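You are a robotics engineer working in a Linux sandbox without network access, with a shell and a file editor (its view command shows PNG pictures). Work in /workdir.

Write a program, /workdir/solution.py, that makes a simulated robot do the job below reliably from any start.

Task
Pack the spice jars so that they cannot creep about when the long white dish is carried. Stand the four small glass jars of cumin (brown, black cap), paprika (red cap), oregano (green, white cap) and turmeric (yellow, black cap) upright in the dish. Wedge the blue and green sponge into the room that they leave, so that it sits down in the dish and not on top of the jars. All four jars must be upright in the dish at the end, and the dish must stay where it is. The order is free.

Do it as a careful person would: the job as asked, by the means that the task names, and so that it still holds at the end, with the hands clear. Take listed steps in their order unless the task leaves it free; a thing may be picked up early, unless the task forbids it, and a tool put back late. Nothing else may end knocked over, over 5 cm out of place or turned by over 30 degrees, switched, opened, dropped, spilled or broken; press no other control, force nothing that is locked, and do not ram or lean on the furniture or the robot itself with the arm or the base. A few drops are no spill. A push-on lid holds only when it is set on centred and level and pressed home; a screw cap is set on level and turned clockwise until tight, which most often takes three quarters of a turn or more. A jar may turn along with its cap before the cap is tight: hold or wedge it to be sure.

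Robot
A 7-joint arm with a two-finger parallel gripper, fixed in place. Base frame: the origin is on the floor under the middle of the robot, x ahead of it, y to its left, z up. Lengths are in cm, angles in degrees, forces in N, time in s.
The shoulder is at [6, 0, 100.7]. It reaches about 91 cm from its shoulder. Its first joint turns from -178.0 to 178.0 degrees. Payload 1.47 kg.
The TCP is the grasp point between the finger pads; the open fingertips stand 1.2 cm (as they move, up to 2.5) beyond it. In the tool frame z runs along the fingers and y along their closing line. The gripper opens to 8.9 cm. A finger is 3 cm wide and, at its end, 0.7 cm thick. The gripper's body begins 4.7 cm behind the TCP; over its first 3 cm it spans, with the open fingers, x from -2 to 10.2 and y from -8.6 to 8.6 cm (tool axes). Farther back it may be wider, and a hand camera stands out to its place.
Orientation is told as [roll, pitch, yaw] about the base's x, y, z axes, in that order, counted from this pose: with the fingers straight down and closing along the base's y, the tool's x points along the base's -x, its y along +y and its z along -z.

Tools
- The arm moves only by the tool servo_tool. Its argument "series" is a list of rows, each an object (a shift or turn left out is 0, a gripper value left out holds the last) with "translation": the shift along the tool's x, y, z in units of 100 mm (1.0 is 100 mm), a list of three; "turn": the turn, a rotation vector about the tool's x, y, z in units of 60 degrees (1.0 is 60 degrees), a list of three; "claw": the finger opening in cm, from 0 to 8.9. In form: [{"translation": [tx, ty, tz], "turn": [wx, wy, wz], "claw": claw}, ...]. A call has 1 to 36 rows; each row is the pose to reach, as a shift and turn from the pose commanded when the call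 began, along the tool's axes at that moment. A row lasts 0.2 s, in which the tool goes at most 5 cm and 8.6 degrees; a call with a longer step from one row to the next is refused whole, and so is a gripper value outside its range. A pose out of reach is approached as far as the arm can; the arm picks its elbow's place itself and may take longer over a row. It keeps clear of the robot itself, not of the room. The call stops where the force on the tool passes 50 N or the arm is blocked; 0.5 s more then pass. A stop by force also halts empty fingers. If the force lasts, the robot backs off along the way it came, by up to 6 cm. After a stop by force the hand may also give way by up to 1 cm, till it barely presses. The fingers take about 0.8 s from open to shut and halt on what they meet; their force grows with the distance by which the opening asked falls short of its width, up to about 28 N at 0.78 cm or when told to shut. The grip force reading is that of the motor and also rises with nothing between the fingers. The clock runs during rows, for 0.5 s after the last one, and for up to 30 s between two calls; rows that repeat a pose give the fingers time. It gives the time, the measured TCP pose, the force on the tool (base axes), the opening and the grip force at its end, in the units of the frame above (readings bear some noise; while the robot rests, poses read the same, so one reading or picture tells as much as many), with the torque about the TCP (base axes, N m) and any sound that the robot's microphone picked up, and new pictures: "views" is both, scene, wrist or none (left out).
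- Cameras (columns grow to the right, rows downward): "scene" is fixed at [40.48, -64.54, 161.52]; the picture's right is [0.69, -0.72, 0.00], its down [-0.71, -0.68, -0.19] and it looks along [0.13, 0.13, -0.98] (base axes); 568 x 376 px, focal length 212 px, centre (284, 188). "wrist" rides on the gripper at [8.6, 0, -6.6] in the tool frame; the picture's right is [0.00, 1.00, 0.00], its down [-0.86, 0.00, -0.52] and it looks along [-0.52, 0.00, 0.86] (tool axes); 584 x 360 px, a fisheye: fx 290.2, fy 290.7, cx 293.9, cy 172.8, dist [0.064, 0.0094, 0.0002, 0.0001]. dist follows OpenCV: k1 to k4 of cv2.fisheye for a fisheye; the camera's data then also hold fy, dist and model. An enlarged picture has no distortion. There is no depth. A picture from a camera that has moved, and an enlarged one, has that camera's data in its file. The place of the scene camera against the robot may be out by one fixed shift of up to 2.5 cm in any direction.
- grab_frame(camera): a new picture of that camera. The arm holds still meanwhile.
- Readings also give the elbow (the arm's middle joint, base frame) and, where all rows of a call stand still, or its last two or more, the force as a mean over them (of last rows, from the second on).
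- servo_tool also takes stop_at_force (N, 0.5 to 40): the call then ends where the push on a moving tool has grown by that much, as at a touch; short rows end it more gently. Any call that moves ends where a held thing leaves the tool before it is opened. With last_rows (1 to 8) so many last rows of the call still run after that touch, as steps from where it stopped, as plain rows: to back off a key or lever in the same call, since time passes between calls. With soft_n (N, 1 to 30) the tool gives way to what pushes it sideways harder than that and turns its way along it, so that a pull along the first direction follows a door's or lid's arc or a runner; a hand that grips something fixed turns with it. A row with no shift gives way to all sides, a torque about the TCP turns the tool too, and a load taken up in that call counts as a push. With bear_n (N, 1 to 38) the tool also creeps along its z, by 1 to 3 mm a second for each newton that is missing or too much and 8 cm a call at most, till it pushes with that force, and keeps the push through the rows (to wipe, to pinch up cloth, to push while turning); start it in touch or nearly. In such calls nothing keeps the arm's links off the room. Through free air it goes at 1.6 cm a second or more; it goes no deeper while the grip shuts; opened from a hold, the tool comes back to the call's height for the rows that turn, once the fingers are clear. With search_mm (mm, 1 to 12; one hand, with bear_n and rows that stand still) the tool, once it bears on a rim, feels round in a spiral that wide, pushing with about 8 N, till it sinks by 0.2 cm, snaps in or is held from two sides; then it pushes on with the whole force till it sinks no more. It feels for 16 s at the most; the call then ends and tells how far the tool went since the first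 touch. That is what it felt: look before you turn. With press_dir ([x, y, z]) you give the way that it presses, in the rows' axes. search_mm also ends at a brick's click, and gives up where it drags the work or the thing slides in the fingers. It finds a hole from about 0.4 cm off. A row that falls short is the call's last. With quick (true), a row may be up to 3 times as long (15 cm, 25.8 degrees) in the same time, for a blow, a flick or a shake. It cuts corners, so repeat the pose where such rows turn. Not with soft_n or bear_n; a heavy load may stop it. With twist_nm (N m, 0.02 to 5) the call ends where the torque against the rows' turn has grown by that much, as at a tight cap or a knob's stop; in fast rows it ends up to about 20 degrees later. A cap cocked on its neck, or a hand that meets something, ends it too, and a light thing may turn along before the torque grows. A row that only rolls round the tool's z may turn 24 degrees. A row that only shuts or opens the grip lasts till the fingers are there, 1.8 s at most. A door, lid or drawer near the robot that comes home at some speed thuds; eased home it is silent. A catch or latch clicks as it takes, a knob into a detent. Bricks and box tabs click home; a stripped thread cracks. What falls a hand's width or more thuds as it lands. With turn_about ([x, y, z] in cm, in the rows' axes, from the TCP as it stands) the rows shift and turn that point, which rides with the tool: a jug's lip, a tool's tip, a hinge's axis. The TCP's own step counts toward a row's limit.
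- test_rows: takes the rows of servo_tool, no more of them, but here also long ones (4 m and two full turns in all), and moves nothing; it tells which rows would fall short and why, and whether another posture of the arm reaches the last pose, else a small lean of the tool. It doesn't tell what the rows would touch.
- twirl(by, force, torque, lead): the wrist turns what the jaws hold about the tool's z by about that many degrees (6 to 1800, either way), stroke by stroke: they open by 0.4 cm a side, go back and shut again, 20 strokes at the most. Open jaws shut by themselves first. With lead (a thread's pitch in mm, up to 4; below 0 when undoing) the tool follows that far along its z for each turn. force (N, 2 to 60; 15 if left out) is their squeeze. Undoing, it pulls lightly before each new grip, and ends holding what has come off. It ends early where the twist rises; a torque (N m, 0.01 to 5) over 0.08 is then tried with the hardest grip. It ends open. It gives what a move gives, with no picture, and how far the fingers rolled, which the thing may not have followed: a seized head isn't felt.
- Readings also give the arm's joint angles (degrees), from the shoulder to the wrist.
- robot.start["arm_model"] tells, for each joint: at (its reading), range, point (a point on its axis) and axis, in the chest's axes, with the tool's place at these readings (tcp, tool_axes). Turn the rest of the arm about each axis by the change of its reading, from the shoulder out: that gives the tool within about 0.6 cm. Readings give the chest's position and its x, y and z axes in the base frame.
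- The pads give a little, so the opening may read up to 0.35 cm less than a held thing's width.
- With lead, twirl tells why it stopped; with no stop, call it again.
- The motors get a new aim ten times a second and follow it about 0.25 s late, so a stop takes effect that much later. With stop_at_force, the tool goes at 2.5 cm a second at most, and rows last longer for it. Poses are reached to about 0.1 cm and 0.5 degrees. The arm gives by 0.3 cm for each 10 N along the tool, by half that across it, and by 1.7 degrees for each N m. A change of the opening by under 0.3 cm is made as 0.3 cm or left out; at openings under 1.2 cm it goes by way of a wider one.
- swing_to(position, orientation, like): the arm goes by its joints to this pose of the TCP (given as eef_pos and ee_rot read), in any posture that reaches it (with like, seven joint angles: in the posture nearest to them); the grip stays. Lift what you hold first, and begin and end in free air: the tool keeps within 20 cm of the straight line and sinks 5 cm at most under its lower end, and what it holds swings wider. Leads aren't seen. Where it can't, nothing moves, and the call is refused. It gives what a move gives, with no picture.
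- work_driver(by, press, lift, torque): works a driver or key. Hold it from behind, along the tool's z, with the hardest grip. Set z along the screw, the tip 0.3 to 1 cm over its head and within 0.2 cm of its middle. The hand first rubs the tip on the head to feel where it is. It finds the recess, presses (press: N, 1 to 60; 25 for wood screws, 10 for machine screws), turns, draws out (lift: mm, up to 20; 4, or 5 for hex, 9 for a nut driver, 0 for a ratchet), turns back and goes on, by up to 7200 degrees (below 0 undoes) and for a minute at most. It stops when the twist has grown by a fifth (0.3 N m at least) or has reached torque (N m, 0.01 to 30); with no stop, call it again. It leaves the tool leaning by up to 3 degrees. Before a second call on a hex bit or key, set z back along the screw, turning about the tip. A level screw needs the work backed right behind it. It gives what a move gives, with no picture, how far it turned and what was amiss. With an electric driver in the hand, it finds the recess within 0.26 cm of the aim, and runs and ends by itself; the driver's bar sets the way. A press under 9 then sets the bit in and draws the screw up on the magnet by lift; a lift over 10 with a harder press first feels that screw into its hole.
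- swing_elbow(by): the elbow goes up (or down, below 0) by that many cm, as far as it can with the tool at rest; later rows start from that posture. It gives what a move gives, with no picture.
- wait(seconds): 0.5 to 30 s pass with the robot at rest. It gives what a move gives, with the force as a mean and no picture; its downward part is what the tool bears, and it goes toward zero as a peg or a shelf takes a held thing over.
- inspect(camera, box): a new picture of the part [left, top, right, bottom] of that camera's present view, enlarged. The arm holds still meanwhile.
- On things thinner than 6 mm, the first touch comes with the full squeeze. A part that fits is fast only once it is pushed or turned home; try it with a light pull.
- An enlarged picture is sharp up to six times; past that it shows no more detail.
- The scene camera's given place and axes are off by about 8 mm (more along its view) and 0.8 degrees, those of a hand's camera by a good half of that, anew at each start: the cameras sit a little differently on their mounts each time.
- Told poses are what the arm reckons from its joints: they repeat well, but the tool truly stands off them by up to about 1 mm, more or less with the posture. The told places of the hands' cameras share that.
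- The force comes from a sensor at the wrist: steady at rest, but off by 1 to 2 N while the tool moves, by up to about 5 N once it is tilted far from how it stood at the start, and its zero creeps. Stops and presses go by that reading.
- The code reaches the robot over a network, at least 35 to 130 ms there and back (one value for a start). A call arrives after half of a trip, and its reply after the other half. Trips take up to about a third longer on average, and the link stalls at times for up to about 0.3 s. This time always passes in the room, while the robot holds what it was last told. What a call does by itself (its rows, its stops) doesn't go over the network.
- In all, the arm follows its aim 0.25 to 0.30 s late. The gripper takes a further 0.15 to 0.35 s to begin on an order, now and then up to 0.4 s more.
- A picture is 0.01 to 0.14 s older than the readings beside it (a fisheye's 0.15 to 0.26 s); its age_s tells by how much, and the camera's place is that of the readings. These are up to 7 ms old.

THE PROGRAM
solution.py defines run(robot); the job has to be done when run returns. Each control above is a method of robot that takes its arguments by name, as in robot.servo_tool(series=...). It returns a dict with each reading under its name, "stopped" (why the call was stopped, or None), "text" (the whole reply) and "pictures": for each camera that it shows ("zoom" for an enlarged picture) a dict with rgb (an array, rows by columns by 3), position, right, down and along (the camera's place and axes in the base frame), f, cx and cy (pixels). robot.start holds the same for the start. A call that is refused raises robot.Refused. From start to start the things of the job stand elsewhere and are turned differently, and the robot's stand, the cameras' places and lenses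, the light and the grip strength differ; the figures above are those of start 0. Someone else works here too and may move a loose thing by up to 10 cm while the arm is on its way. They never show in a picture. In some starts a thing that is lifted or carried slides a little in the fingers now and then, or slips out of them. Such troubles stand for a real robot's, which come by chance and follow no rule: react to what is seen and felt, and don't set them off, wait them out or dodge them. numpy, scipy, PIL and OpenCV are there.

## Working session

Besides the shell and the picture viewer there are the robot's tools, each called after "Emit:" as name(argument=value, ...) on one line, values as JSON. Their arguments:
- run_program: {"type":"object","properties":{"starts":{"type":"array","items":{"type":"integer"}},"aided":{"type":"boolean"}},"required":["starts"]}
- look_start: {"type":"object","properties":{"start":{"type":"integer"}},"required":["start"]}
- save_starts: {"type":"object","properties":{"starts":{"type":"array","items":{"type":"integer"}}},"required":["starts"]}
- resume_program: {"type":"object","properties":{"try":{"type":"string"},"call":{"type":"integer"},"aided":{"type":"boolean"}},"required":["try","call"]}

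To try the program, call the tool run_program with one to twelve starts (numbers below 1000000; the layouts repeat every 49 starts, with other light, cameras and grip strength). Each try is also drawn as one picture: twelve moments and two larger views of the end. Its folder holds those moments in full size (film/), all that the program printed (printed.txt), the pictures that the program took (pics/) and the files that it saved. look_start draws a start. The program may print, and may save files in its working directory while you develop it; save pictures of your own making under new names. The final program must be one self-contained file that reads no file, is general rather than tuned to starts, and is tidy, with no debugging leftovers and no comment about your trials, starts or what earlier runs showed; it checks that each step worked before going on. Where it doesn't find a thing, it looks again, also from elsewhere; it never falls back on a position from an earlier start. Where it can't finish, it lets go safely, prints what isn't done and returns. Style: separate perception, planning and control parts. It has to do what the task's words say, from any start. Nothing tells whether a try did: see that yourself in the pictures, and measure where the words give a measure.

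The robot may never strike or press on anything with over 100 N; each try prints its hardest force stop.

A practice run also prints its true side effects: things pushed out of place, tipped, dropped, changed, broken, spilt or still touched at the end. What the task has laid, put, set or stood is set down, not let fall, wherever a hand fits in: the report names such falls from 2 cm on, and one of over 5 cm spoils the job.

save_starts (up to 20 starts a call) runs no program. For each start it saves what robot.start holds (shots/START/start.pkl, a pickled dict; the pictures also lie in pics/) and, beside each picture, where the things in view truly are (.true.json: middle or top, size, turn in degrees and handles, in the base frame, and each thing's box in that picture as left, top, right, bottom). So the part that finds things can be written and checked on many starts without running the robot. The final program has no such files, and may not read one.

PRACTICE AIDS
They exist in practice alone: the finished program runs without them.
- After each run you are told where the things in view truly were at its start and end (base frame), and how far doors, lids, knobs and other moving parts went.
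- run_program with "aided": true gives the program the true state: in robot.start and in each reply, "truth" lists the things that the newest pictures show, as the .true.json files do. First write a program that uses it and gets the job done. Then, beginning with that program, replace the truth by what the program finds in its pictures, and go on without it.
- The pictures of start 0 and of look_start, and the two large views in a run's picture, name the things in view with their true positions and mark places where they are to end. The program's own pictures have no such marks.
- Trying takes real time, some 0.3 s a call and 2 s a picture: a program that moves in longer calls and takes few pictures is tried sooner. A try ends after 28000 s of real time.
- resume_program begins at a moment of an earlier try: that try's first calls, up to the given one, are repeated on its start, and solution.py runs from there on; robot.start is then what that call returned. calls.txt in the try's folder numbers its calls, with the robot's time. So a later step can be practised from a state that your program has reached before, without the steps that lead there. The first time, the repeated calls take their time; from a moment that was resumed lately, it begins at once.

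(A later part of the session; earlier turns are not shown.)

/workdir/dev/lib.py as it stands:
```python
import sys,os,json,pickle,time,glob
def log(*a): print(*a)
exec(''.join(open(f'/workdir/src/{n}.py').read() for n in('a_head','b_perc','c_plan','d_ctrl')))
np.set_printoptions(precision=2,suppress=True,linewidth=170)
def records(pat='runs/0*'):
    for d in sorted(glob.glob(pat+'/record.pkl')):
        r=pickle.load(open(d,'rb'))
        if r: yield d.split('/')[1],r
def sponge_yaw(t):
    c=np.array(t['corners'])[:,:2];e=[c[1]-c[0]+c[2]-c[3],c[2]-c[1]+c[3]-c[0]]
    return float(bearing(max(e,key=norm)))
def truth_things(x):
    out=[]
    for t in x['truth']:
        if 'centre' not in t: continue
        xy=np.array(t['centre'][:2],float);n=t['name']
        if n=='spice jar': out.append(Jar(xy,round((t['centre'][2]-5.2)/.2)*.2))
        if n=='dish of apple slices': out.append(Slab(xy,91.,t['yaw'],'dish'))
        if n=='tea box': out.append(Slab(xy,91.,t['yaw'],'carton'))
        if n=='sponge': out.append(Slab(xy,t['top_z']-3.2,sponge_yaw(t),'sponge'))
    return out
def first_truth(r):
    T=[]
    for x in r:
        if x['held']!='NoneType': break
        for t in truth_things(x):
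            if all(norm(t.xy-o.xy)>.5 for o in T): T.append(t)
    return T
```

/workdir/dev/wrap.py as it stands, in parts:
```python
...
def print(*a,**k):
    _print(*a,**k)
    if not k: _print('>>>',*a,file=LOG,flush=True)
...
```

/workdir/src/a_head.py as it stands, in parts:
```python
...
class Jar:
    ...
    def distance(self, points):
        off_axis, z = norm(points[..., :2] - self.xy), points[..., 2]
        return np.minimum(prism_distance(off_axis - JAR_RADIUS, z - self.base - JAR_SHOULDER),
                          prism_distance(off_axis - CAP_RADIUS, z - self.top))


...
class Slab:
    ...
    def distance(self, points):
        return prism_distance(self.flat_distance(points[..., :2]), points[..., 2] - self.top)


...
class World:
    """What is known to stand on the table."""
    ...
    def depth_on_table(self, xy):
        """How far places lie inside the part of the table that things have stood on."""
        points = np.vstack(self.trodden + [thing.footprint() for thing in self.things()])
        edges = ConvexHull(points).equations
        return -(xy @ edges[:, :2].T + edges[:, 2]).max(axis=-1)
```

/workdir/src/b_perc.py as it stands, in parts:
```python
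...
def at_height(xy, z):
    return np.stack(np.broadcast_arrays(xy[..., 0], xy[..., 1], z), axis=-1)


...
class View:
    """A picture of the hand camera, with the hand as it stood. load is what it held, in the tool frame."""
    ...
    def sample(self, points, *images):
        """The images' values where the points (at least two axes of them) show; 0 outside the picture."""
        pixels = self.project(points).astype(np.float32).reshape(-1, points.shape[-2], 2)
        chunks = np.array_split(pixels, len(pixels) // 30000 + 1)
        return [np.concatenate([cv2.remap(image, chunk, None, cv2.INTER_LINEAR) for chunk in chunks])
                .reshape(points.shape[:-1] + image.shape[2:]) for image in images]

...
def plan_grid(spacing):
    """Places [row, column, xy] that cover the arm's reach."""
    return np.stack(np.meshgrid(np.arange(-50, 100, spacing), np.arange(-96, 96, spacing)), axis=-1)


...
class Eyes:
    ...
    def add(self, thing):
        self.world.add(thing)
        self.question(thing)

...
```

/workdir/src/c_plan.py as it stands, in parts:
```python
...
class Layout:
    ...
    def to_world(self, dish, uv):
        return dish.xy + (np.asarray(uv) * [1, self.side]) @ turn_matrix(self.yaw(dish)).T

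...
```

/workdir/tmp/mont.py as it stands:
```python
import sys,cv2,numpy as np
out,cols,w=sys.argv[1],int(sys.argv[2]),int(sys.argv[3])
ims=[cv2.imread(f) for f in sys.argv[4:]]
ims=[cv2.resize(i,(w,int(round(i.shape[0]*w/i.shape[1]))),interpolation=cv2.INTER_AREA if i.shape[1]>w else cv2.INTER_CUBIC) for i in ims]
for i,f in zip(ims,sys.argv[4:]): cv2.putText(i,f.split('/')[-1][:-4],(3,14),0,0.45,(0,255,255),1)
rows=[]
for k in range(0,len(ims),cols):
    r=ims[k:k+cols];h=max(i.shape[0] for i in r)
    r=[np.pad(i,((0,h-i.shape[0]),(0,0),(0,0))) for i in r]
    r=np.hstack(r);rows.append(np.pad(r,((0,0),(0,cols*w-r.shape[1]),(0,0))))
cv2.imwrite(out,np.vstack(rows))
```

Emit:
run_program(starts=[49,50,52,54,56,57,59,60,62,63,65,66], aided=true)

```text
start 49: the program ran to its end; ended at 268 s after 147 calls; force stops 0; side effects: none; picture: runs/016_start49/film.png
truly, at the start (base frame, cm): spice jar middle [61.4, -43.1, 96.2], turned -127.0 degrees; slice dish top [38.6, -52.3, 91.4], turned 68.0 degrees; spice jar middle [13.7, -68.2, 96.2], turned -44.0 degrees; spice jar middle [44.7, -29.2, 96.2], turned -135.0 degrees; spice jar middle [7.4, -56.3, 96.2], turned 51.0 degrees; sponge middle [16.8, -45.6, 92.6]; dish of apple slices middle [38.6, -52.3, 91.8], turned 68.0 degrees; lid middle [44.7, -29.2, 100.8], turned -135.0 degrees
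truly, at the end (base frame, cm): spice jar middle [44.9, -43.7, 96.6], turned -137.0 degrees; slice dish top [38.6, -52.3, 91.4], turned 68.0 degrees; spice jar middle [40.4, -41.9, 96.6], turned 59.0 degrees; spice jar middle [43.1, -48.1, 96.6], turned -167.0 degrees; spice jar middle [38.6, -46.1, 96.6], turned 29.0 degrees; sponge middle [38.3, -53.2, 93.0]; dish of apple slices middle [38.6, -52.3, 91.8], turned 68.0 degrees; lid middle [38.6, -46.1, 101.2], turned 29.0 degrees; lid middle [43.1, -48.1, 101.2], turned -167.0 degrees; lid middle [40.4, -41.9, 101.2], turned 59.0 degrees; lid middle [44.9, -43.7, 101.2], turned -137.0 degrees
Done: the four jars stand in the dish and the sponge is wedged in behind them.

start 50: the program ran to its end; ended at 316 s after 158 calls; force stops 0; side effects: none; picture: runs/016_start50/film.png
truly, at the start (base frame, cm): spice jar middle [42.3, 56.0, 96.2], turned -135.0 degrees; slice dish top [59.9, 30.8, 91.4], turned 80.0 degrees; spice jar middle [66.3, 7.7, 96.2], turned 138.0 degrees; spice jar middle [34.2, 35.5, 96.2], turned -45.0 degrees; spice jar middle [53.5, 10.6, 96.2], turned -132.0 degrees; sponge middle [37.0, 21.9, 92.6]; dish of apple slices middle [59.9, 30.8, 91.8], turned 80.0 degrees; lid middle [53.5, 10.6, 100.8], turned -132.0 degrees; lid middle [66.3, 7.7, 100.8], turned 138.0 degrees; lid middle [34.2, 35.5, 100.8], turned -45.0 degrees; tea box middle [79.7, -4.8, 94.8], turned -45.0 degrees
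truly, at the end (base frame, cm): spice jar middle [60.8, 19.9, 96.6], turned -169.0 degrees; slice dish top [60.0, 30.7, 91.4], turned 81.0 degrees; spice jar middle [55.8, 20.7, 96.6], turned 110.0 degrees; spice jar middle [61.5, 24.5, 96.6], turned -61.0 degrees; spice jar middle [56.7, 25.3, 96.6], turned -62.0 degrees; sponge middle [60.1, 31.5, 93.0]; dish of apple slices middle [60.0, 30.7, 91.8], turned 81.0 degrees; lid middle [56.6, 25.3, 101.2], turned -62.0 degrees; lid middle [61.5, 24.5, 101.2], turned -61.0 degrees; lid middle [55.8, 20.7, 101.2], turned 110.0 degrees; lid middle [60.8, 19.9, 101.2], turned -169.0 degrees; tea box middle [79.7, -4.8, 94.8], turned -45.0 degrees
Moving the jar: it did not come down on the ground; trying anew.
Done: the four jars stand in the dish and the sponge is wedged in behind them.

start 52: the program ran to its end; ended at 55 s after 23 calls; force stops 0; side effects: none; picture: runs/016_start52/film.png
truly, at the start (base frame, cm): spice jar middle [62.6, 4.4, 96.2], turned -174.0 degrees; slice dish top [63.3, -16.7, 91.4], turned 63.0 degrees; spice jar middle [51.3, -40.8, 96.2], turned 83.0 degrees; spice jar middle [45.8, 9.8, 96.2], turned -2.0 degrees; spice jar middle [37.4, -35.0, 96.2], turned 89.0 degrees; sponge middle [46.2, -21.7, 92.6]; dish of apple slices middle [63.3, -16.7, 91.8], turned 63.0 degrees; lid middle [37.4, -35.0, 100.8], turned 89.0 degrees; lid middle [45.8, 9.8, 100.8], turned -2.0 degrees; lid middle [51.3, -40.8, 100.8], turned 83.0 degrees; lid middle [62.6, 4.4, 100.8], turned -174.0 degrees
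truly, at the end (base frame, cm): spice jar middle [62.6, 4.4, 96.2], turned -174.0 degrees; slice dish top [63.3, -16.7, 91.4], turned 63.0 degrees; spice jar middle [51.3, -40.8, 96.2], turned 83.0 degrees; spice jar middle [45.8, 9.8, 96.2], turned -2.0 degrees; spice jar middle [37.4, -35.0, 96.2], turned 89.0 degrees; sponge middle [46.2, -21.7, 92.6]; dish of apple slices middle [63.3, -16.7, 91.8], turned 63.0 degrees
Not done: a jar and the dish cannot be found. 0 of 4 jars are packed and the sponge is not wedged.

start 54: the program ran to its end; ended at 280 s after 161 calls; force stops 0; side effects: none; picture: runs/016_start54/film.png
truly, at the start (base frame, cm): spice jar middle [52.2, 49.4, 96.2], turned -131.0 degrees; slice dish top [61.2, 29.9, 91.4], turned 129.0 degrees; spice jar middle [85.8, 12.6, 96.2], turned 134.0 degrees; spice jar middle [37.6, 43.7, 96.2], turned 137.0 degrees; spice jar middle [66.9, 10.6, 96.2], turned 129.0 degrees; sponge middle [50.3, 19.8, 92.6]; dish of apple slices middle [61.2, 29.9, 91.8], turned 129.0 degrees; lid middle [37.6, 43.7, 100.8], turned 137.0 degrees; lid middle [52.2, 49.4, 100.8], turned -131.0 degrees
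truly, at the end (base frame, cm): spice jar middle [52.6, 36.7, 96.6], turned -125.0 degrees; slice dish top [61.2, 30.1, 91.4], turned 129.0 degrees; spice jar middle [56.6, 39.9, 96.6], turned 163.0 degrees; spice jar middle [59.5, 36.2, 96.6], turned 75.0 degrees; spice jar middle [55.5, 33.1, 96.6], turned 68.0 degrees; sponge middle [61.7, 29.5, 93.0]; dish of apple slices middle [61.2, 30.1, 91.8], turned 129.0 degrees; lid middle [55.5, 33.1, 101.2], turned 68.0 degrees; lid middle [59.5, 36.2, 101.2], turned 75.0 degrees; lid middle [52.6, 36.7, 101.2], turned -125.0 degrees; lid middle [56.6, 39.9, 101.2], turned 163.0 degrees
Done: the four jars stand in the dish and the sponge is wedged in behind them.

start 56: the program ran to its end; ended at 378 s after 199 calls; force stops 0; side effects: none; picture: runs/016_start56/film.png
truly, at the start (base frame, cm): spice jar middle [27.8, 40.6, 96.2], turned -127.0 degrees; slice dish top [50.6, 19.7, 91.4], turned 158.0 degrees; spice jar middle [61.5, -1.3, 96.2], turned -45.0 degrees; spice jar middle [22.1, 23.5, 96.2], turned -45.0 degrees; spice jar middle [54.0, -11.4, 96.2], turned 49.0 degrees; sponge middle [32.8, 12.4, 92.6]; dish of apple slices middle [50.6, 19.7, 91.8], turned 158.0 degrees; lid middle [61.5, -1.3, 100.8], turned -45.0 degrees; lid middle [54.0, -11.4, 100.8], turned 49.0 degrees; lid middle [22.1, 23.5, 100.8], turned -45.0 degrees; tea box middle [67.7, -16.8, 94.8], turned -45.0 degrees; lid middle [27.8, 40.6, 100.8], turned -127.0 degrees
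truly, at the end (base frame, cm): spice jar middle [57.1, 19.8, 96.6], turned 145.0 degrees; slice dish top [50.7, 19.7, 91.4], turned 158.0 degrees; spice jar middle [59.6, 13.5, 96.6], turned -10.0 degrees; spice jar middle [55.2, 15.1, 96.6], turned -81.0 degrees; spice jar middle [61.4, 18.1, 96.6], turned 144.0 degrees; sponge middle [50.0, 20.0, 93.0]; dish of apple slices middle [50.7, 19.7, 91.8], turned 158.0 degrees; lid middle [55.2, 15.1, 101.2], turned -81.0 degrees; lid middle [57.1, 19.8, 101.2], turned 145.0 degrees; lid middle [59.6, 13.5, 101.2], turned -10.0 degrees; lid middle [61.4, 18.1, 101.2], turned 144.0 degrees; tea box middle [67.7, -16.8, 94.8], turned -45.0 degrees
Moving the jar: it slipped; trying anew.
Moving the jar: it did not come down on the ground; trying anew.
Moving the jar: it slipped; trying anew.
Moving the jar: it slipped; trying anew.
Done: the four jars stand in the dish and the sponge is wedged in behind them.

start 57: the program ran to its end; ended at 261 s after 132 calls; force stops 0; side effects: none; picture: runs/016_start57/film.png
truly, at the start (base frame, cm): spice jar middle [32.4, 54.8, 96.2], turned -137.0 degrees; slice dish top [48.0, 32.1, 91.4], turned 41.0 degrees; spice jar middle [63.3, 12.8, 96.2], turned 43.0 degrees; spice jar middle [22.8, 36.8, 96.2], turned -139.0 degrees; spice jar middle [44.2, 1.2, 96.2], turned -42.0 degrees; sponge middle [22.8, 24.4, 92.6]; dish of apple slices middle [48.0, 32.1, 91.8], turned 41.0 degrees; lid middle [44.2, 1.2, 100.8], turned -42.0 degrees; lid middle [63.3, 12.8, 100.8], turned 43.0 degrees; tea box middle [66.8, -0.2, 94.8], turned -45.0 degrees
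truly, at the end (base frame, cm): spice jar middle [38.7, 26.8, 96.6], turned -158.0 degrees; slice dish top [48.0, 32.0, 91.4], turned 41.0 degrees; spice jar middle [41.8, 23.1, 96.6], turned 13.0 degrees; spice jar middle [45.2, 26.1, 96.6], turned -171.0 degrees; spice jar middle [41.9, 30.0, 96.6], turned 43.0 degrees; sponge middle [48.6, 32.5, 93.0]; dish of apple slices middle [48.0, 32.0, 91.8], turned 41.0 degrees; lid middle [45.2, 26.1, 101.2], turned -171.0 degrees; lid middle [41.9, 30.0, 101.2], turned 43.0 degrees; lid middle [41.8, 23.1, 101.2], turned 13.0 degrees; lid middle [38.7, 26.8, 101.2], turned -158.0 degrees; tea box middle [66.8, -0.2, 94.8], turned -45.0 degrees
Done: the four jars stand in the dish and the sponge is wedged in behind them.

start 59: the program ran to its end; ended at 263 s after 139 calls; force stops 0; side effects: none; picture: runs/016_start59/film.png
truly, at the start (base frame, cm): spice jar middle [43.7, 51.4, 96.2], turned -137.0 degrees; slice dish top [48.7, 38.3, 91.4], turned -144.0 degrees; spice jar middle [65.5, 9.9, 96.2], turned 136.0 degrees; spice jar middle [29.4, 30.8, 96.2], turned -45.0 degrees; spice jar middle [53.2, 4.4, 96.2], turned 129.0 degrees; sponge middle [36.6, 13.0, 92.6]; dish of apple slices middle [48.7, 38.3, 91.8], turned -144.0 degrees; lid middle [29.4, 30.8, 100.8], turned -45.0 degrees; lid middle [53.2, 4.4, 100.8], turned 129.0 degrees; lid middle [65.5, 9.9, 100.8], turned 136.0 degrees; lid middle [43.7, 51.4, 100.8], turned -137.0 degrees
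truly, at the end (base frame, cm): spice jar middle [41.7, 30.3, 96.6], turned -151.0 degrees; slice dish top [48.7, 38.3, 91.4], turned -144.0 degrees; spice jar middle [38.8, 34.3, 96.6], turned -119.0 degrees; spice jar middle [45.5, 32.8, 96.6], turned -116.0 degrees; spice jar middle [42.5, 37.0, 96.6], turned 168.0 degrees; sponge middle [49.4, 38.8, 93.0]; dish of apple slices middle [48.7, 38.3, 91.8], turned -144.0 degrees; lid middle [45.5, 32.8, 101.2], turned -116.0 degrees; lid middle [42.5, 37.0, 101.2], turned 168.0 degrees; lid middle [41.7, 30.3, 101.2], turned -151.0 degrees; lid middle [38.8, 34.3, 101.2], turned -119.0 degrees
Done: the four jars stand in the dish and the sponge is wedged in behind them.

start 60: the program ran to its end; ended at 253 s after 131 calls; force stops 0; side effects: none; picture: runs/016_start60/film.png
truly, at the start (base frame, cm): spice jar middle [74.0, 7.8, 96.2], turned 92.0 degrees; slice dish top [52.6, 5.8, 91.4], turned -173.0 degrees; spice jar middle [65.9, -29.4, 96.2], turned -90.0 degrees; spice jar middle [53.3, 21.6, 96.2], turned -93.0 degrees; spice jar middle [51.2, -23.2, 96.2], turned -91.0 degrees; sponge middle [46.9, -12.5, 92.6]; dish of apple slices middle [52.6, 5.8, 91.8], turned -173.0 degrees; lid middle [53.3, 21.6, 100.8], turned -93.0 degrees; lid middle [51.2, -23.2, 100.8], turned -91.0 degrees; lid middle [74.0, 7.8, 100.8], turned 92.0 degrees; lid middle [65.9, -29.4, 100.8], turned -90.0 degrees
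truly, at the end (base frame, cm): spice jar middle [42.6, 1.9, 96.6], turned 88.0 degrees; slice dish top [52.6, 5.8, 91.4], turned -173.0 degrees; spice jar middle [42.1, 6.8, 96.6], turned 17.0 degrees; spice jar middle [46.6, 7.5, 96.6], turned -107.0 degrees; spice jar middle [47.4, 2.5, 96.6], turned -98.0 degrees; sponge middle [53.6, 5.9, 93.0]; dish of apple slices middle [52.6, 5.8, 91.8], turned -173.0 degrees; lid middle [47.4, 2.5, 101.2], turned -98.0 degrees; lid middle [46.6, 7.5, 101.2], turned -107.0 degrees; lid middle [42.6, 1.9, 101.2], turned 88.0 degrees; lid middle [42.1, 6.8, 101.2], turned 17.0 degrees
Done: the four jars stand in the dish and the sponge is wedged in behind them.

start 62: the program ran to its end; ended at 245 s after 126 calls; force stops 0; side effects: none; picture: runs/016_start62/film.png
truly, at the start (base frame, cm): spice jar middle [66.0, 15.6, 96.2], turned -5.0 degrees; slice dish top [54.2, -2.2, 91.4], turned -176.0 degrees; spice jar middle [63.5, -32.9, 96.2], turned 88.0 degrees; spice jar middle [51.9, 17.6, 96.2], turned 93.0 degrees; spice jar middle [45.2, -30.6, 96.2], turned 93.0 degrees; sponge middle [39.8, -20.4, 92.6]; dish of apple slices middle [54.2, -2.2, 91.8], turned -176.0 degrees; lid middle [45.2, -30.6, 100.8], turned 93.0 degrees; tea box middle [54.2, -49.8, 94.8], turned -90.0 degrees; lid middle [63.5, -32.9, 100.8], turned 88.0 degrees
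truly, at the end (base frame, cm): spice jar middle [43.8, -5.6, 96.6], turned -93.0 degrees; slice dish top [54.1, -2.4, 91.4], turned -176.0 degrees; spice jar middle [43.6, -0.6, 96.6], turned 117.0 degrees; spice jar middle [48.2, -0.2, 96.6], turned 114.0 degrees; spice jar middle [48.5, -5.3, 96.6], turned 125.0 degrees; sponge middle [55.0, -2.3, 93.0]; dish of apple slices middle [54.1, -2.4, 91.8], turned -176.0 degrees; lid middle [48.5, -5.3, 101.2], turned 125.0 degrees; lid middle [48.2, -0.2, 101.2], turned 114.0 degrees; lid middle [43.8, -5.6, 101.2], turned -93.0 degrees; lid middle [43.6, -0.6, 101.2], turned 117.0 degrees
Done: the four jars stand in the dish and the sponge is wedged in behind them.

start 63: the program ran to its end; ended at 254 s after 134 calls; force stops 0; side effects: none; picture: runs/016_start63/film.png
truly, at the start (base frame, cm): spice jar middle [35.8, 52.1, 96.2], turned 41.0 degrees; slice dish top [50.5, 39.9, 91.4], turned 70.0 degrees; spice jar middle [61.9, 21.1, 96.2], turned -45.0 degrees; spice jar middle [28.8, 45.5, 96.2], turned -137.0 degrees; spice jar middle [42.9, 14.4, 96.2], turned -132.0 degrees; sponge middle [29.4, 29.0, 92.6]; dish of apple slices middle [50.5, 39.9, 91.8], turned 70.0 degrees; lid middle [28.8, 45.5, 100.8], turned -137.0 degrees; lid middle [42.9, 14.4, 100.8], turned -132.0 degrees; lid middle [35.8, 52.1, 100.8], turned 41.0 degrees; lid middle [61.9, 21.1, 100.8], turned -45.0 degrees
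truly, at the end (base frame, cm): spice jar middle [49.5, 29.1, 96.6], turned 16.0 degrees; slice dish top [50.6, 39.8, 91.4], turned 71.0 degrees; spice jar middle [44.8, 30.8, 96.6], turned -98.0 degrees; spice jar middle [46.4, 35.1, 96.6], turned -135.0 degrees; spice jar middle [51.0, 33.4, 96.6], turned -127.0 degrees; sponge middle [50.8, 40.5, 93.0]; dish of apple slices middle [50.6, 39.8, 91.8], turned 71.0 degrees; lid middle [51.0, 33.4, 101.2], turned -127.0 degrees; lid middle [46.4, 35.1, 101.2], turned -135.0 degrees; lid middle [49.5, 29.1, 101.2], turned 16.0 degrees; lid middle [44.8, 30.8, 101.2], turned -98.0 degrees; tea box middle [68.1, 5.5, 94.8], turned -45.0 degrees
Moving the jar: something is not where it was; trying anew.
Done: the four jars stand in the dish and the sponge is wedged in behind them.

start 65: the program ran to its end; ended at 284 s after 146 calls; force stops 0; side effects: none; picture: runs/016_start65/film.png
truly, at the start (base frame, cm): spice jar middle [45.1, 44.4, 96.2], turned -45.0 degrees; slice dish top [60.2, 33.0, 91.4], turned -49.0 degrees; spice jar middle [66.1, 11.0, 96.2], turned -133.0 degrees; spice jar middle [28.6, 29.4, 96.2], turned -38.0 degrees; spice jar middle [62.2, -7.1, 96.2], turned -43.0 degrees; sponge middle [35.3, 22.4, 92.6]; dish of apple slices middle [60.2, 33.0, 91.8], turned -49.0 degrees; lid middle [28.6, 29.4, 100.8], turned -38.0 degrees; lid middle [45.1, 44.4, 100.8], turned -45.0 degrees
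truly, at the end (base frame, cm): spice jar middle [51.4, 39.3, 96.6], turned -38.0 degrees; slice dish top [60.2, 33.1, 91.4], turned -49.0 degrees; spice jar middle [55.2, 42.7, 96.6], turned -102.0 degrees; spice jar middle [58.4, 39.0, 96.6], turned -100.0 degrees; spice jar middle [54.5, 35.8, 96.6], turned -84.0 degrees; sponge middle [60.7, 32.4, 93.0]; dish of apple slices middle [60.2, 33.1, 91.8], turned -49.0 degrees; lid middle [54.5, 35.8, 101.2], turned -84.0 degrees; lid middle [58.4, 39.0, 101.2], turned -100.0 degrees; lid middle [51.4, 39.3, 101.2], turned -38.0 degrees; lid middle [55.2, 42.7, 101.2], turned -102.0 degrees
Moving the jar: something is not where it was; trying anew.
Done: the four jars stand in the dish and the sponge is wedged in behind them.

start 66: the program ran to its end; ended at 271 s after 145 calls; force stops 0; side effects: none; picture: runs/016_start66/film.png
truly, at the start (base frame, cm): spice jar middle [46.7, 57.8, 96.2], turned 48.0 degrees; slice dish top [60.5, 29.9, 91.4], turned -92.0 degrees; spice jar middle [70.2, 14.5, 96.2], turned -45.0 degrees; spice jar middle [34.6, 38.8, 96.2], turned 44.0 degrees; spice jar middle [53.7, 10.1, 96.2], turned 131.0 degrees; sponge middle [36.1, 23.6, 92.6]; dish of apple slices middle [60.5, 29.9, 91.8], turned -92.0 degrees; lid middle [34.6, 38.8, 100.8], turned 44.0 degrees; lid middle [53.7, 10.1, 100.8], turned 131.0 degrees
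truly, at the end (base frame, cm): spice jar middle [62.8, 19.2, 96.6], turned 11.0 degrees; slice dish top [60.6, 29.8, 91.4], turned -92.0 degrees; spice jar middle [57.7, 19.4, 96.6], turned -72.0 degrees; spice jar middle [62.9, 23.8, 96.6], turned 35.0 degrees; spice jar middle [57.9, 23.9, 96.6], turned -156.0 degrees; sponge middle [60.6, 30.5, 93.0]; dish of apple slices middle [60.6, 29.8, 91.8], turned -92.0 degrees; lid middle [57.9, 23.9, 101.2], turned -156.0 degrees; lid middle [62.9, 23.8, 101.2], turned 35.0 degrees; lid middle [57.7, 19.4, 101.2], turned -72.0 degrees; lid middle [62.8, 19.2, 101.2], turned 11.0 degrees; tea box middle [76.4, -1.1, 94.8], turned -45.0 degrees
Done: the four jars stand in the dish and the sponge is wedged in behind them.
```

```bash
cd /workdir && python dev/brief.py 016; grep -vE '^see' runs/016_start52/dev.log | cut -c1-150 | head -14;  python tmp/mont.py tmp/m.png 2 584 $(ls runs/016_start52/pics/*wrist.png | sed -n '1,6p')
```

```text
016_start49 ~ F ~ F ~ F pJ pJ pJ pJ wS [Done] | elbow 120 j3 55 maxerr 0.35 1 (([0.98, 0.1 ]), (-29.9), ([-0.23, -0.03])) True
016_start50 ~ ~ ~ F F ~ F pJ [it did not come down on the ground] pJ pJ pJ pJ wS [Done] | elbow 119 j3 64 maxerr 0.29 (([0.73, 0.07]), (30.8), ([-0.23, -0.08])) True
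016_start52 ~ F ~ F ~ F [a jar and the dish cannot be found. 0 of 4 jar] | elbow 124 j3 31 maxerr -1 
016_start54 ~ ~ F F F pJ ~ pJ pJ pJ wS [Done] | elbow 117 j3 52 maxerr 0.29  (([0.79, 0.09]), (-30.2), ([-0.16, -0.07])) True
016_start56 ~ ~ ~ F F ~ F pJ [it slipped] pJ [it did not come down on the ground] pJ [it slipped] pJ pJ [it slipped] pJ pJ ~ pJ wS ~ [Done] | elbow 118 j3 80 maxerr 0.37  (([ 0.86, -0.01]), (-28.7), ([-0.15, -0.05])) True
016_start57 ~ ~ ~ F F ~ F pJ pJ pJ pJ wS [Done] | elbow 115 j3 51 maxerr 0.31 (([ 0.79, -0.  ]), (-28.9), ([-0.16, -0.15])) True
016_start59 ~ ~ F ~ F ~ F pJ pJ pJ pJ wS [Done] | elbow 121 j3 79 maxerr 0.18 (([0.75, 0.08]), (29.3), ([-0.2 , -0.04])) True
016_start60 ~ ~ ~ F ~ F F pJ pJ pJ pJ wS [Done] | elbow 120 j3 50 maxerr 0.42 ([0.93, 0.06]), (30.8), ([-0.14, -0.08])) True
016_start62 ~ ~ F F F pJ pJ pJ ~ pJ wS [Done] | elbow 121 j3 36 maxerr 0.3 ([ 0.72, -0.05]), (-29.5), ([-0.19, -0.18])) True
016_start63 ~ ~ F ~ F ~ F pJ pJ pJ U [something is not where it was] pJ pJ wS [Done] | elbow 120 j3 46 maxerr 0.37 (([0.7 , 0.06]), (30.6), ([-0.32, -0.1 ])) True
016_start65 ~ ~ F ~ F ~ F pJ pJ pJ pJ U [something is not where it was] pJ wS [Done] | elbow 121 j3 44 maxerr 0.23  (([0.87, 0.1 ]), (-29.7), ([-0.25, -0.08])) True
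016_start66 ~ ~ F ~ F ~ F pJ pJ pJ pJ wS [Done] | elbow 119 j3 46 maxerr 0.29 (([0.59, 0.12]), (30.1), ([-0.29, -0.07])) True
  #1 t1 servo n2 p[32.94, -14.94, 124.14] g8.87 gf0.1 F[-0.5, -0.3, -0.2] e130 j[-38, -23, 6]  
  #2 t5 swing n0 p[42.75, -20.33, 124.98] g8.87 gf0.0 F[-0.4, -0.7, -0.3] e130 j[-28, -20, -1]  
  #3 t8 servo n9 p[15.63, -29.68, 137.68] g8.87 gf0.0 F[0.1, -1.1, 0.0] e124 j[-21, -49, -13]  
  #4 t10 servo n7 p[31.27, -18.31, 137.62] g8.87 gf0.0 F[-0.3, -0.8, 0.0] e124 j[-5, -47, -9]  
  #5 t12 servo n7 p[37.21, 0.06, 137.51] g8.87 gf0.1 F[-0.1, -0.8, -0.6] e125 j[13, -46, -4]  
  #6 t14 servo n7 p[31.27, 18.37, 137.59] g8.87 gf0.1 F[-0.5, -0.4, -0.5] e125 j[31, -46, 1]  
  #7 t16 servo n7 p[15.61, 29.71, 137.57] g8.87 gf0.1 F[-0.2, -0.1, -0.7] e125 j[49, -46, 7]  
FIND [('jar', [62.1, 4.6]), ('jar', [37.5, -34.8]), ('sponge', [46.3, -21.5]), ('carton', [53.6, -54.9])]
  #8 t21 servo n7 p[6.0, 46.83, 127.36] g8.87 gf0.0 F[-0.6, -0.1, -0.7] e128 j[55, -34, 23]  
  #9 t23 servo n9 p[33.57, 37.88, 127.49] g8.87 gf0.0 F[-0.7, -0.1, 0.0] e128 j[35, -32, 13]  
  #10 t26 servo n9 p[50.57, 14.45, 127.45] g8.87 gf0.0 F[-0.1, -0.6, -0.2] e129 j[15, -31, 2]  
  #11 t28 servo n9 p[50.55, -14.5, 127.44] g8.87 gf0.0 F[0.0, -1.2, -0.1] e129 j[-6, -31, -9]  
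  #12 t31 servo n9 p[33.58, -37.93, 127.51] g8.87 gf0.1 F[0.4, -1.2, 0.0] e128 j[-26, -32, -19]  
  #13 t32 servo n4 p[30.73, -33.94, 125.01] g8.87 gf0.2 F[0.2, -0.8, -0.5] e130 j[-24, -22, -21]  
```

View /workdir/tmp/m.png

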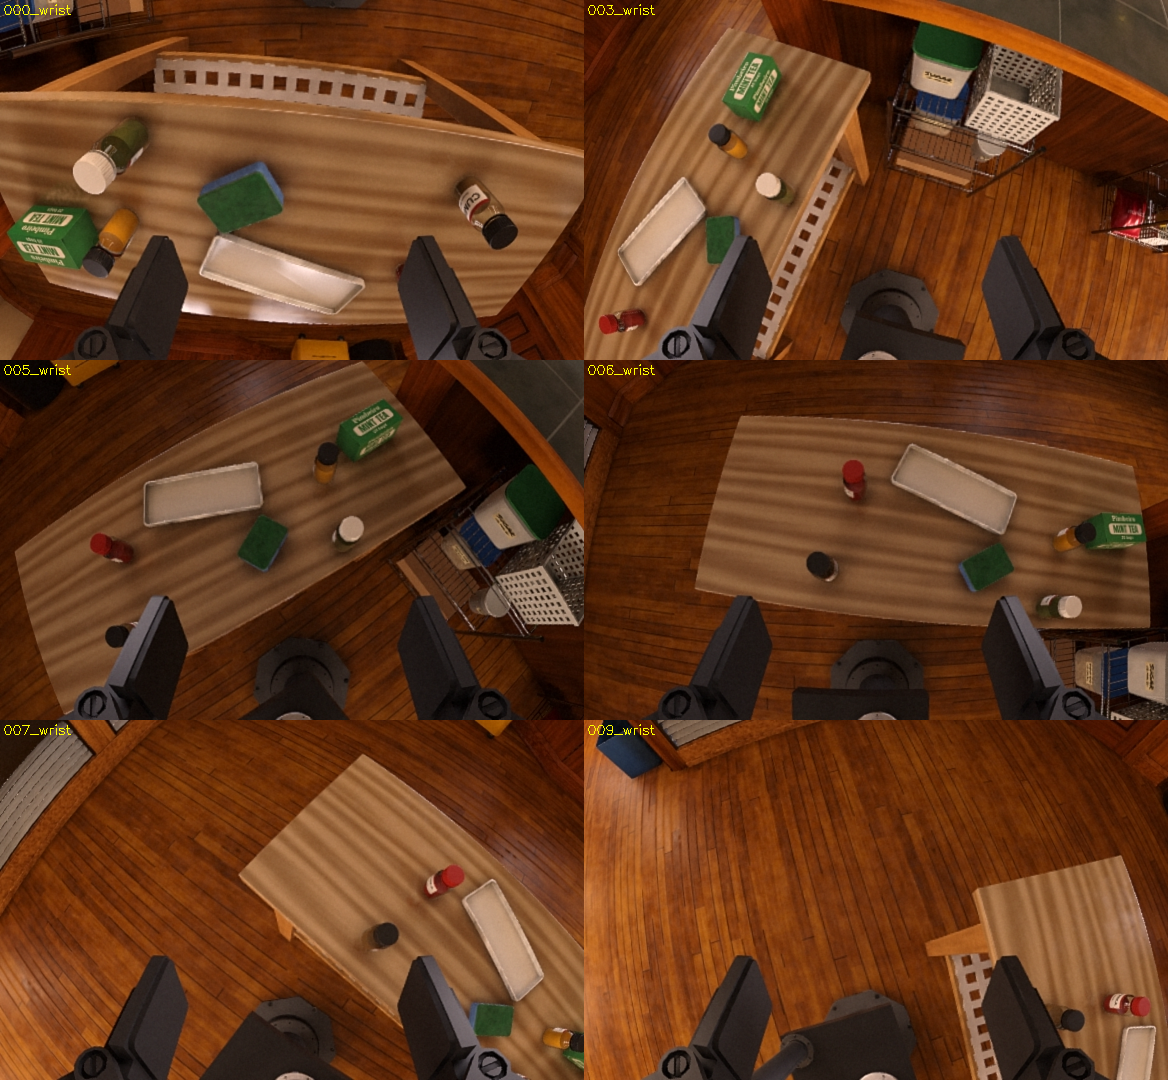

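```bash
cd /workdir && cat > tmp/cast.py <<'E'
exec(open('dev/lib.py').read())
rows=[];seen=set()
def ch(c): c=np.array(c,float)+4;return np.array([np.log(c[1]/c[0]),np.log(c[2]/c[0]),np.log(c.mean())])
for name,r in records('runs/01*'):
    st=name.split('start')[1]
    if st in seen: continue
    seen.add(st)
    T=first_truth(r);V=[View(x,np.zeros(6)) for x in r[:5]]
    d=[t for t in T if t.kind=='dish'][0];w=World()
    for t in T: w.add(t)
    g=plan_grid(1.).reshape(-1,2);g=g[w.depth_on_table(g)>0];g=g[np.min([t.distance(at_height(g,91.)) for t in T],0)>5]
    def med(p):
        o=[]
        for v in V:
            c,f=v.sample(p[None],v.image,v.free);o.append(c[f>.9])
        return np.median(np.vstack(o),0)
    tab=med(at_height(g,91.));dish=med(at_height(d.to_world(np.random.uniform(-1,1,(200,2))*[10,3]),91.4))
    allm=np.median(np.vstack([v.image[v.free>.9] for v in V]),0)
    fing=np.median(np.vstack([np.vstack([v.image[270:300,150:175].reshape(-1,3),v.image[270:300,415:440].reshape(-1,3)]) for v in V]),0)
    px=np.vstack([v.image[v.free>.9] for v in V])+4;b=px[:,2]/px[:,0];br=px.mean(1)
    hi=px[br>np.percentile(br,97)];hi=np.median(hi[hi[:,2]/hi[:,0]>np.percentile(hi[:,2]/hi[:,0],70)],0)-4
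    rows.append([ch(c) for c in(tab,dish,allm,fing,hi)])
    print(name,*[np.exp(x)[:2] for x in rows[-1]],round(dish.mean()/tab.mean(),2),round(dish.mean()/allm.mean(),2))
R=np.array(rows)
print('sd raw dish',R[:,1].std(0),'table',R[:,0].std(0))
for k,n in enumerate(('table','dish','all','finger','hi')): print(n,np.exp(R[:,k].mean(0)),'dish-ref sd',(R[:,1]-R[:,k]).std(0)*10,'table-ref sd',(R[:,0]-R[:,k]).std(0)*10)
E
python tmp/cast.py
```

```text
010_start0 [0.74 0.51] [0.92 0.89] [0.56 0.2 ] [0.82 0.7 ] [1.   1.05] 1.68 2.57
010_start1 [0.76 0.48] [0.91 0.82] [0.59 0.23] [0.92 0.9 ] [0.95 0.88] 1.84 3.53
010_start10 [0.79 0.56] [0.96 0.91] [0.62 0.29] [0.96 1.01] [0.98 0.94] 1.75 2.76
010_start11 [0.78 0.52] [0.95 0.85] [0.58 0.27] [0.9  0.85] [0.97 0.89] 1.63 2.94
010_start12 [0.73 0.47] [0.91 0.82] [0.59 0.24] [0.84 0.75] [0.92 0.84] 1.83 2.72
010_start16 [0.79 0.56] [0.94 0.89] [0.64 0.3 ] [0.97 1.06] [1.   0.97] 1.7 2.9
010_start4 [0.81 0.54] [0.96 0.87] [0.62 0.29] [0.95 0.92] [0.99 0.91] 1.65 2.77
010_start5 [0.79 0.54] [0.93 0.83] [0.64 0.28] [0.96 1.  ] [1.   0.94] 1.45 2.26
010_start6 [0.81 0.57] [0.95 0.88] [0.63 0.29] [1.03 1.1 ] [1.03 0.95] 1.42 2.84
010_start7 [0.76 0.51] [0.94 0.86] [0.64 0.28] [0.95 0.97] [0.97 0.9 ] 1.79 2.43
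010_start8 [0.79 0.53] [0.97 0.91] [0.63 0.28] [0.9  0.83] [0.98 0.93] 1.87 3.04
013_start15 [0.74 0.49] [0.91 0.81] [0.63 0.28] [0.91 0.91] [0.93 0.84] 1.73 2.34
014_start2 [0.7  0.42] [0.89 0.76] [0.61 0.25] [0.89 0.83] [0.96 0.87] 2.01 2.76
014_start38 [0.82 0.59] [1.01 1.  ] [0.61 0.23] [1.01 1.03] [1.01 1.02] 2.28 3.85
014_start9 [0.79 0.55] [0.97 0.93] [0.62 0.28] [0.87 0.87] [0.98 0.96] 1.72 2.96
015_start21 [0.73 0.43] [0.9  0.76] [0.63 0.25] [0.88 0.79] [0.97 0.86] 1.75 2.43
015_start29 [0.78 0.54] [0.98 0.96] [0.63 0.28] [0.89 0.87] [0.98 0.96] 2.16 3.19
015_start34 [0.77 0.52] [0.94 0.87] [0.62 0.28] [0.93 0.93] [0.95 0.88] 1.72 2.68
016_start49 [0.75 0.47] [0.95 0.86] [0.57 0.19] [0.91 0.9 ] [0.95 0.88] 1.9 2.81
016_start50 [0.76 0.5 ] [0.94 0.89] [0.6  0.26] [0.86 0.82] [0.94 0.9 ] 1.87 2.87
016_start52 [0.66 0.4 ] [0.81 0.66] [0.52 0.2 ] [0.75 0.62] [0.84 0.72] 1.93 2.71
016_start54 [0.76 0.47] [0.94 0.84] [0.62 0.24] [0.88 0.81] [0.94 0.85] 1.79 2.87
016_start56 [0.8  0.55] [0.99 0.95] [0.66 0.32] [1.   0.99] [1.04 0.99] 1.96 2.92
016_start57 [0.77 0.51] [0.94 0.86] [0.64 0.29] [0.88 0.82] [0.95 0.89] 1.85 2.48
016_start59 [0.86 0.65] [1.03 1.03] [0.68 0.33] [1.04 1.12] [1.13 1.07] 1.64 2.69
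016_start60 [0.81 0.59] [0.97 0.95] [0.62 0.29] [0.89 0.89] [0.97 0.96] 1.69 2.69
016_start62 [0.74 0.47] [0.9  0.79] [0.57 0.24] [0.86 0.77] [0.91 0.82] 1.63 2.61
016_start63 [0.71 0.44] [0.9  0.79] [0.59 0.25] [0.83 0.67] [0.91 0.81] 1.93 2.58
016_start65 [0.82 0.59] [0.99 0.95] [0.64 0.28] [1.04 1.1 ] [1.03 1.02] 1.68 2.87
016_start66 [0.75 0.49] [0.93 0.86] [0.64 0.28] [0.96 0.85] [0.99 0.94] 1.88 2.46
sd raw dish [0.04 0.09 0.15] table [0.05 0.11 0.14]
table [ 0.77  0.51 86.61] dish-ref sd [0.21 0.47 0.94] table-ref sd [0. 0. 0.]
dish [  0.94   0.87 151.27] dish-ref sd [0. 0. 0.] table-ref sd [0.21 0.47 0.94]
all [ 0.61  0.26 57.26] dish-ref sd [0.4  1.12 1.06] table-ref sd [0.43 1.01 1.01]
finger [ 0.91  0.88 33.37] dish-ref sd [0.51 1.06 1.86] table-ref sd [0.45 0.88 1.46]
hi [  0.97   0.91 171.51] dish-ref sd [0.28 0.41 0.74] table-ref sd [0.31 0.59 1.07]
```

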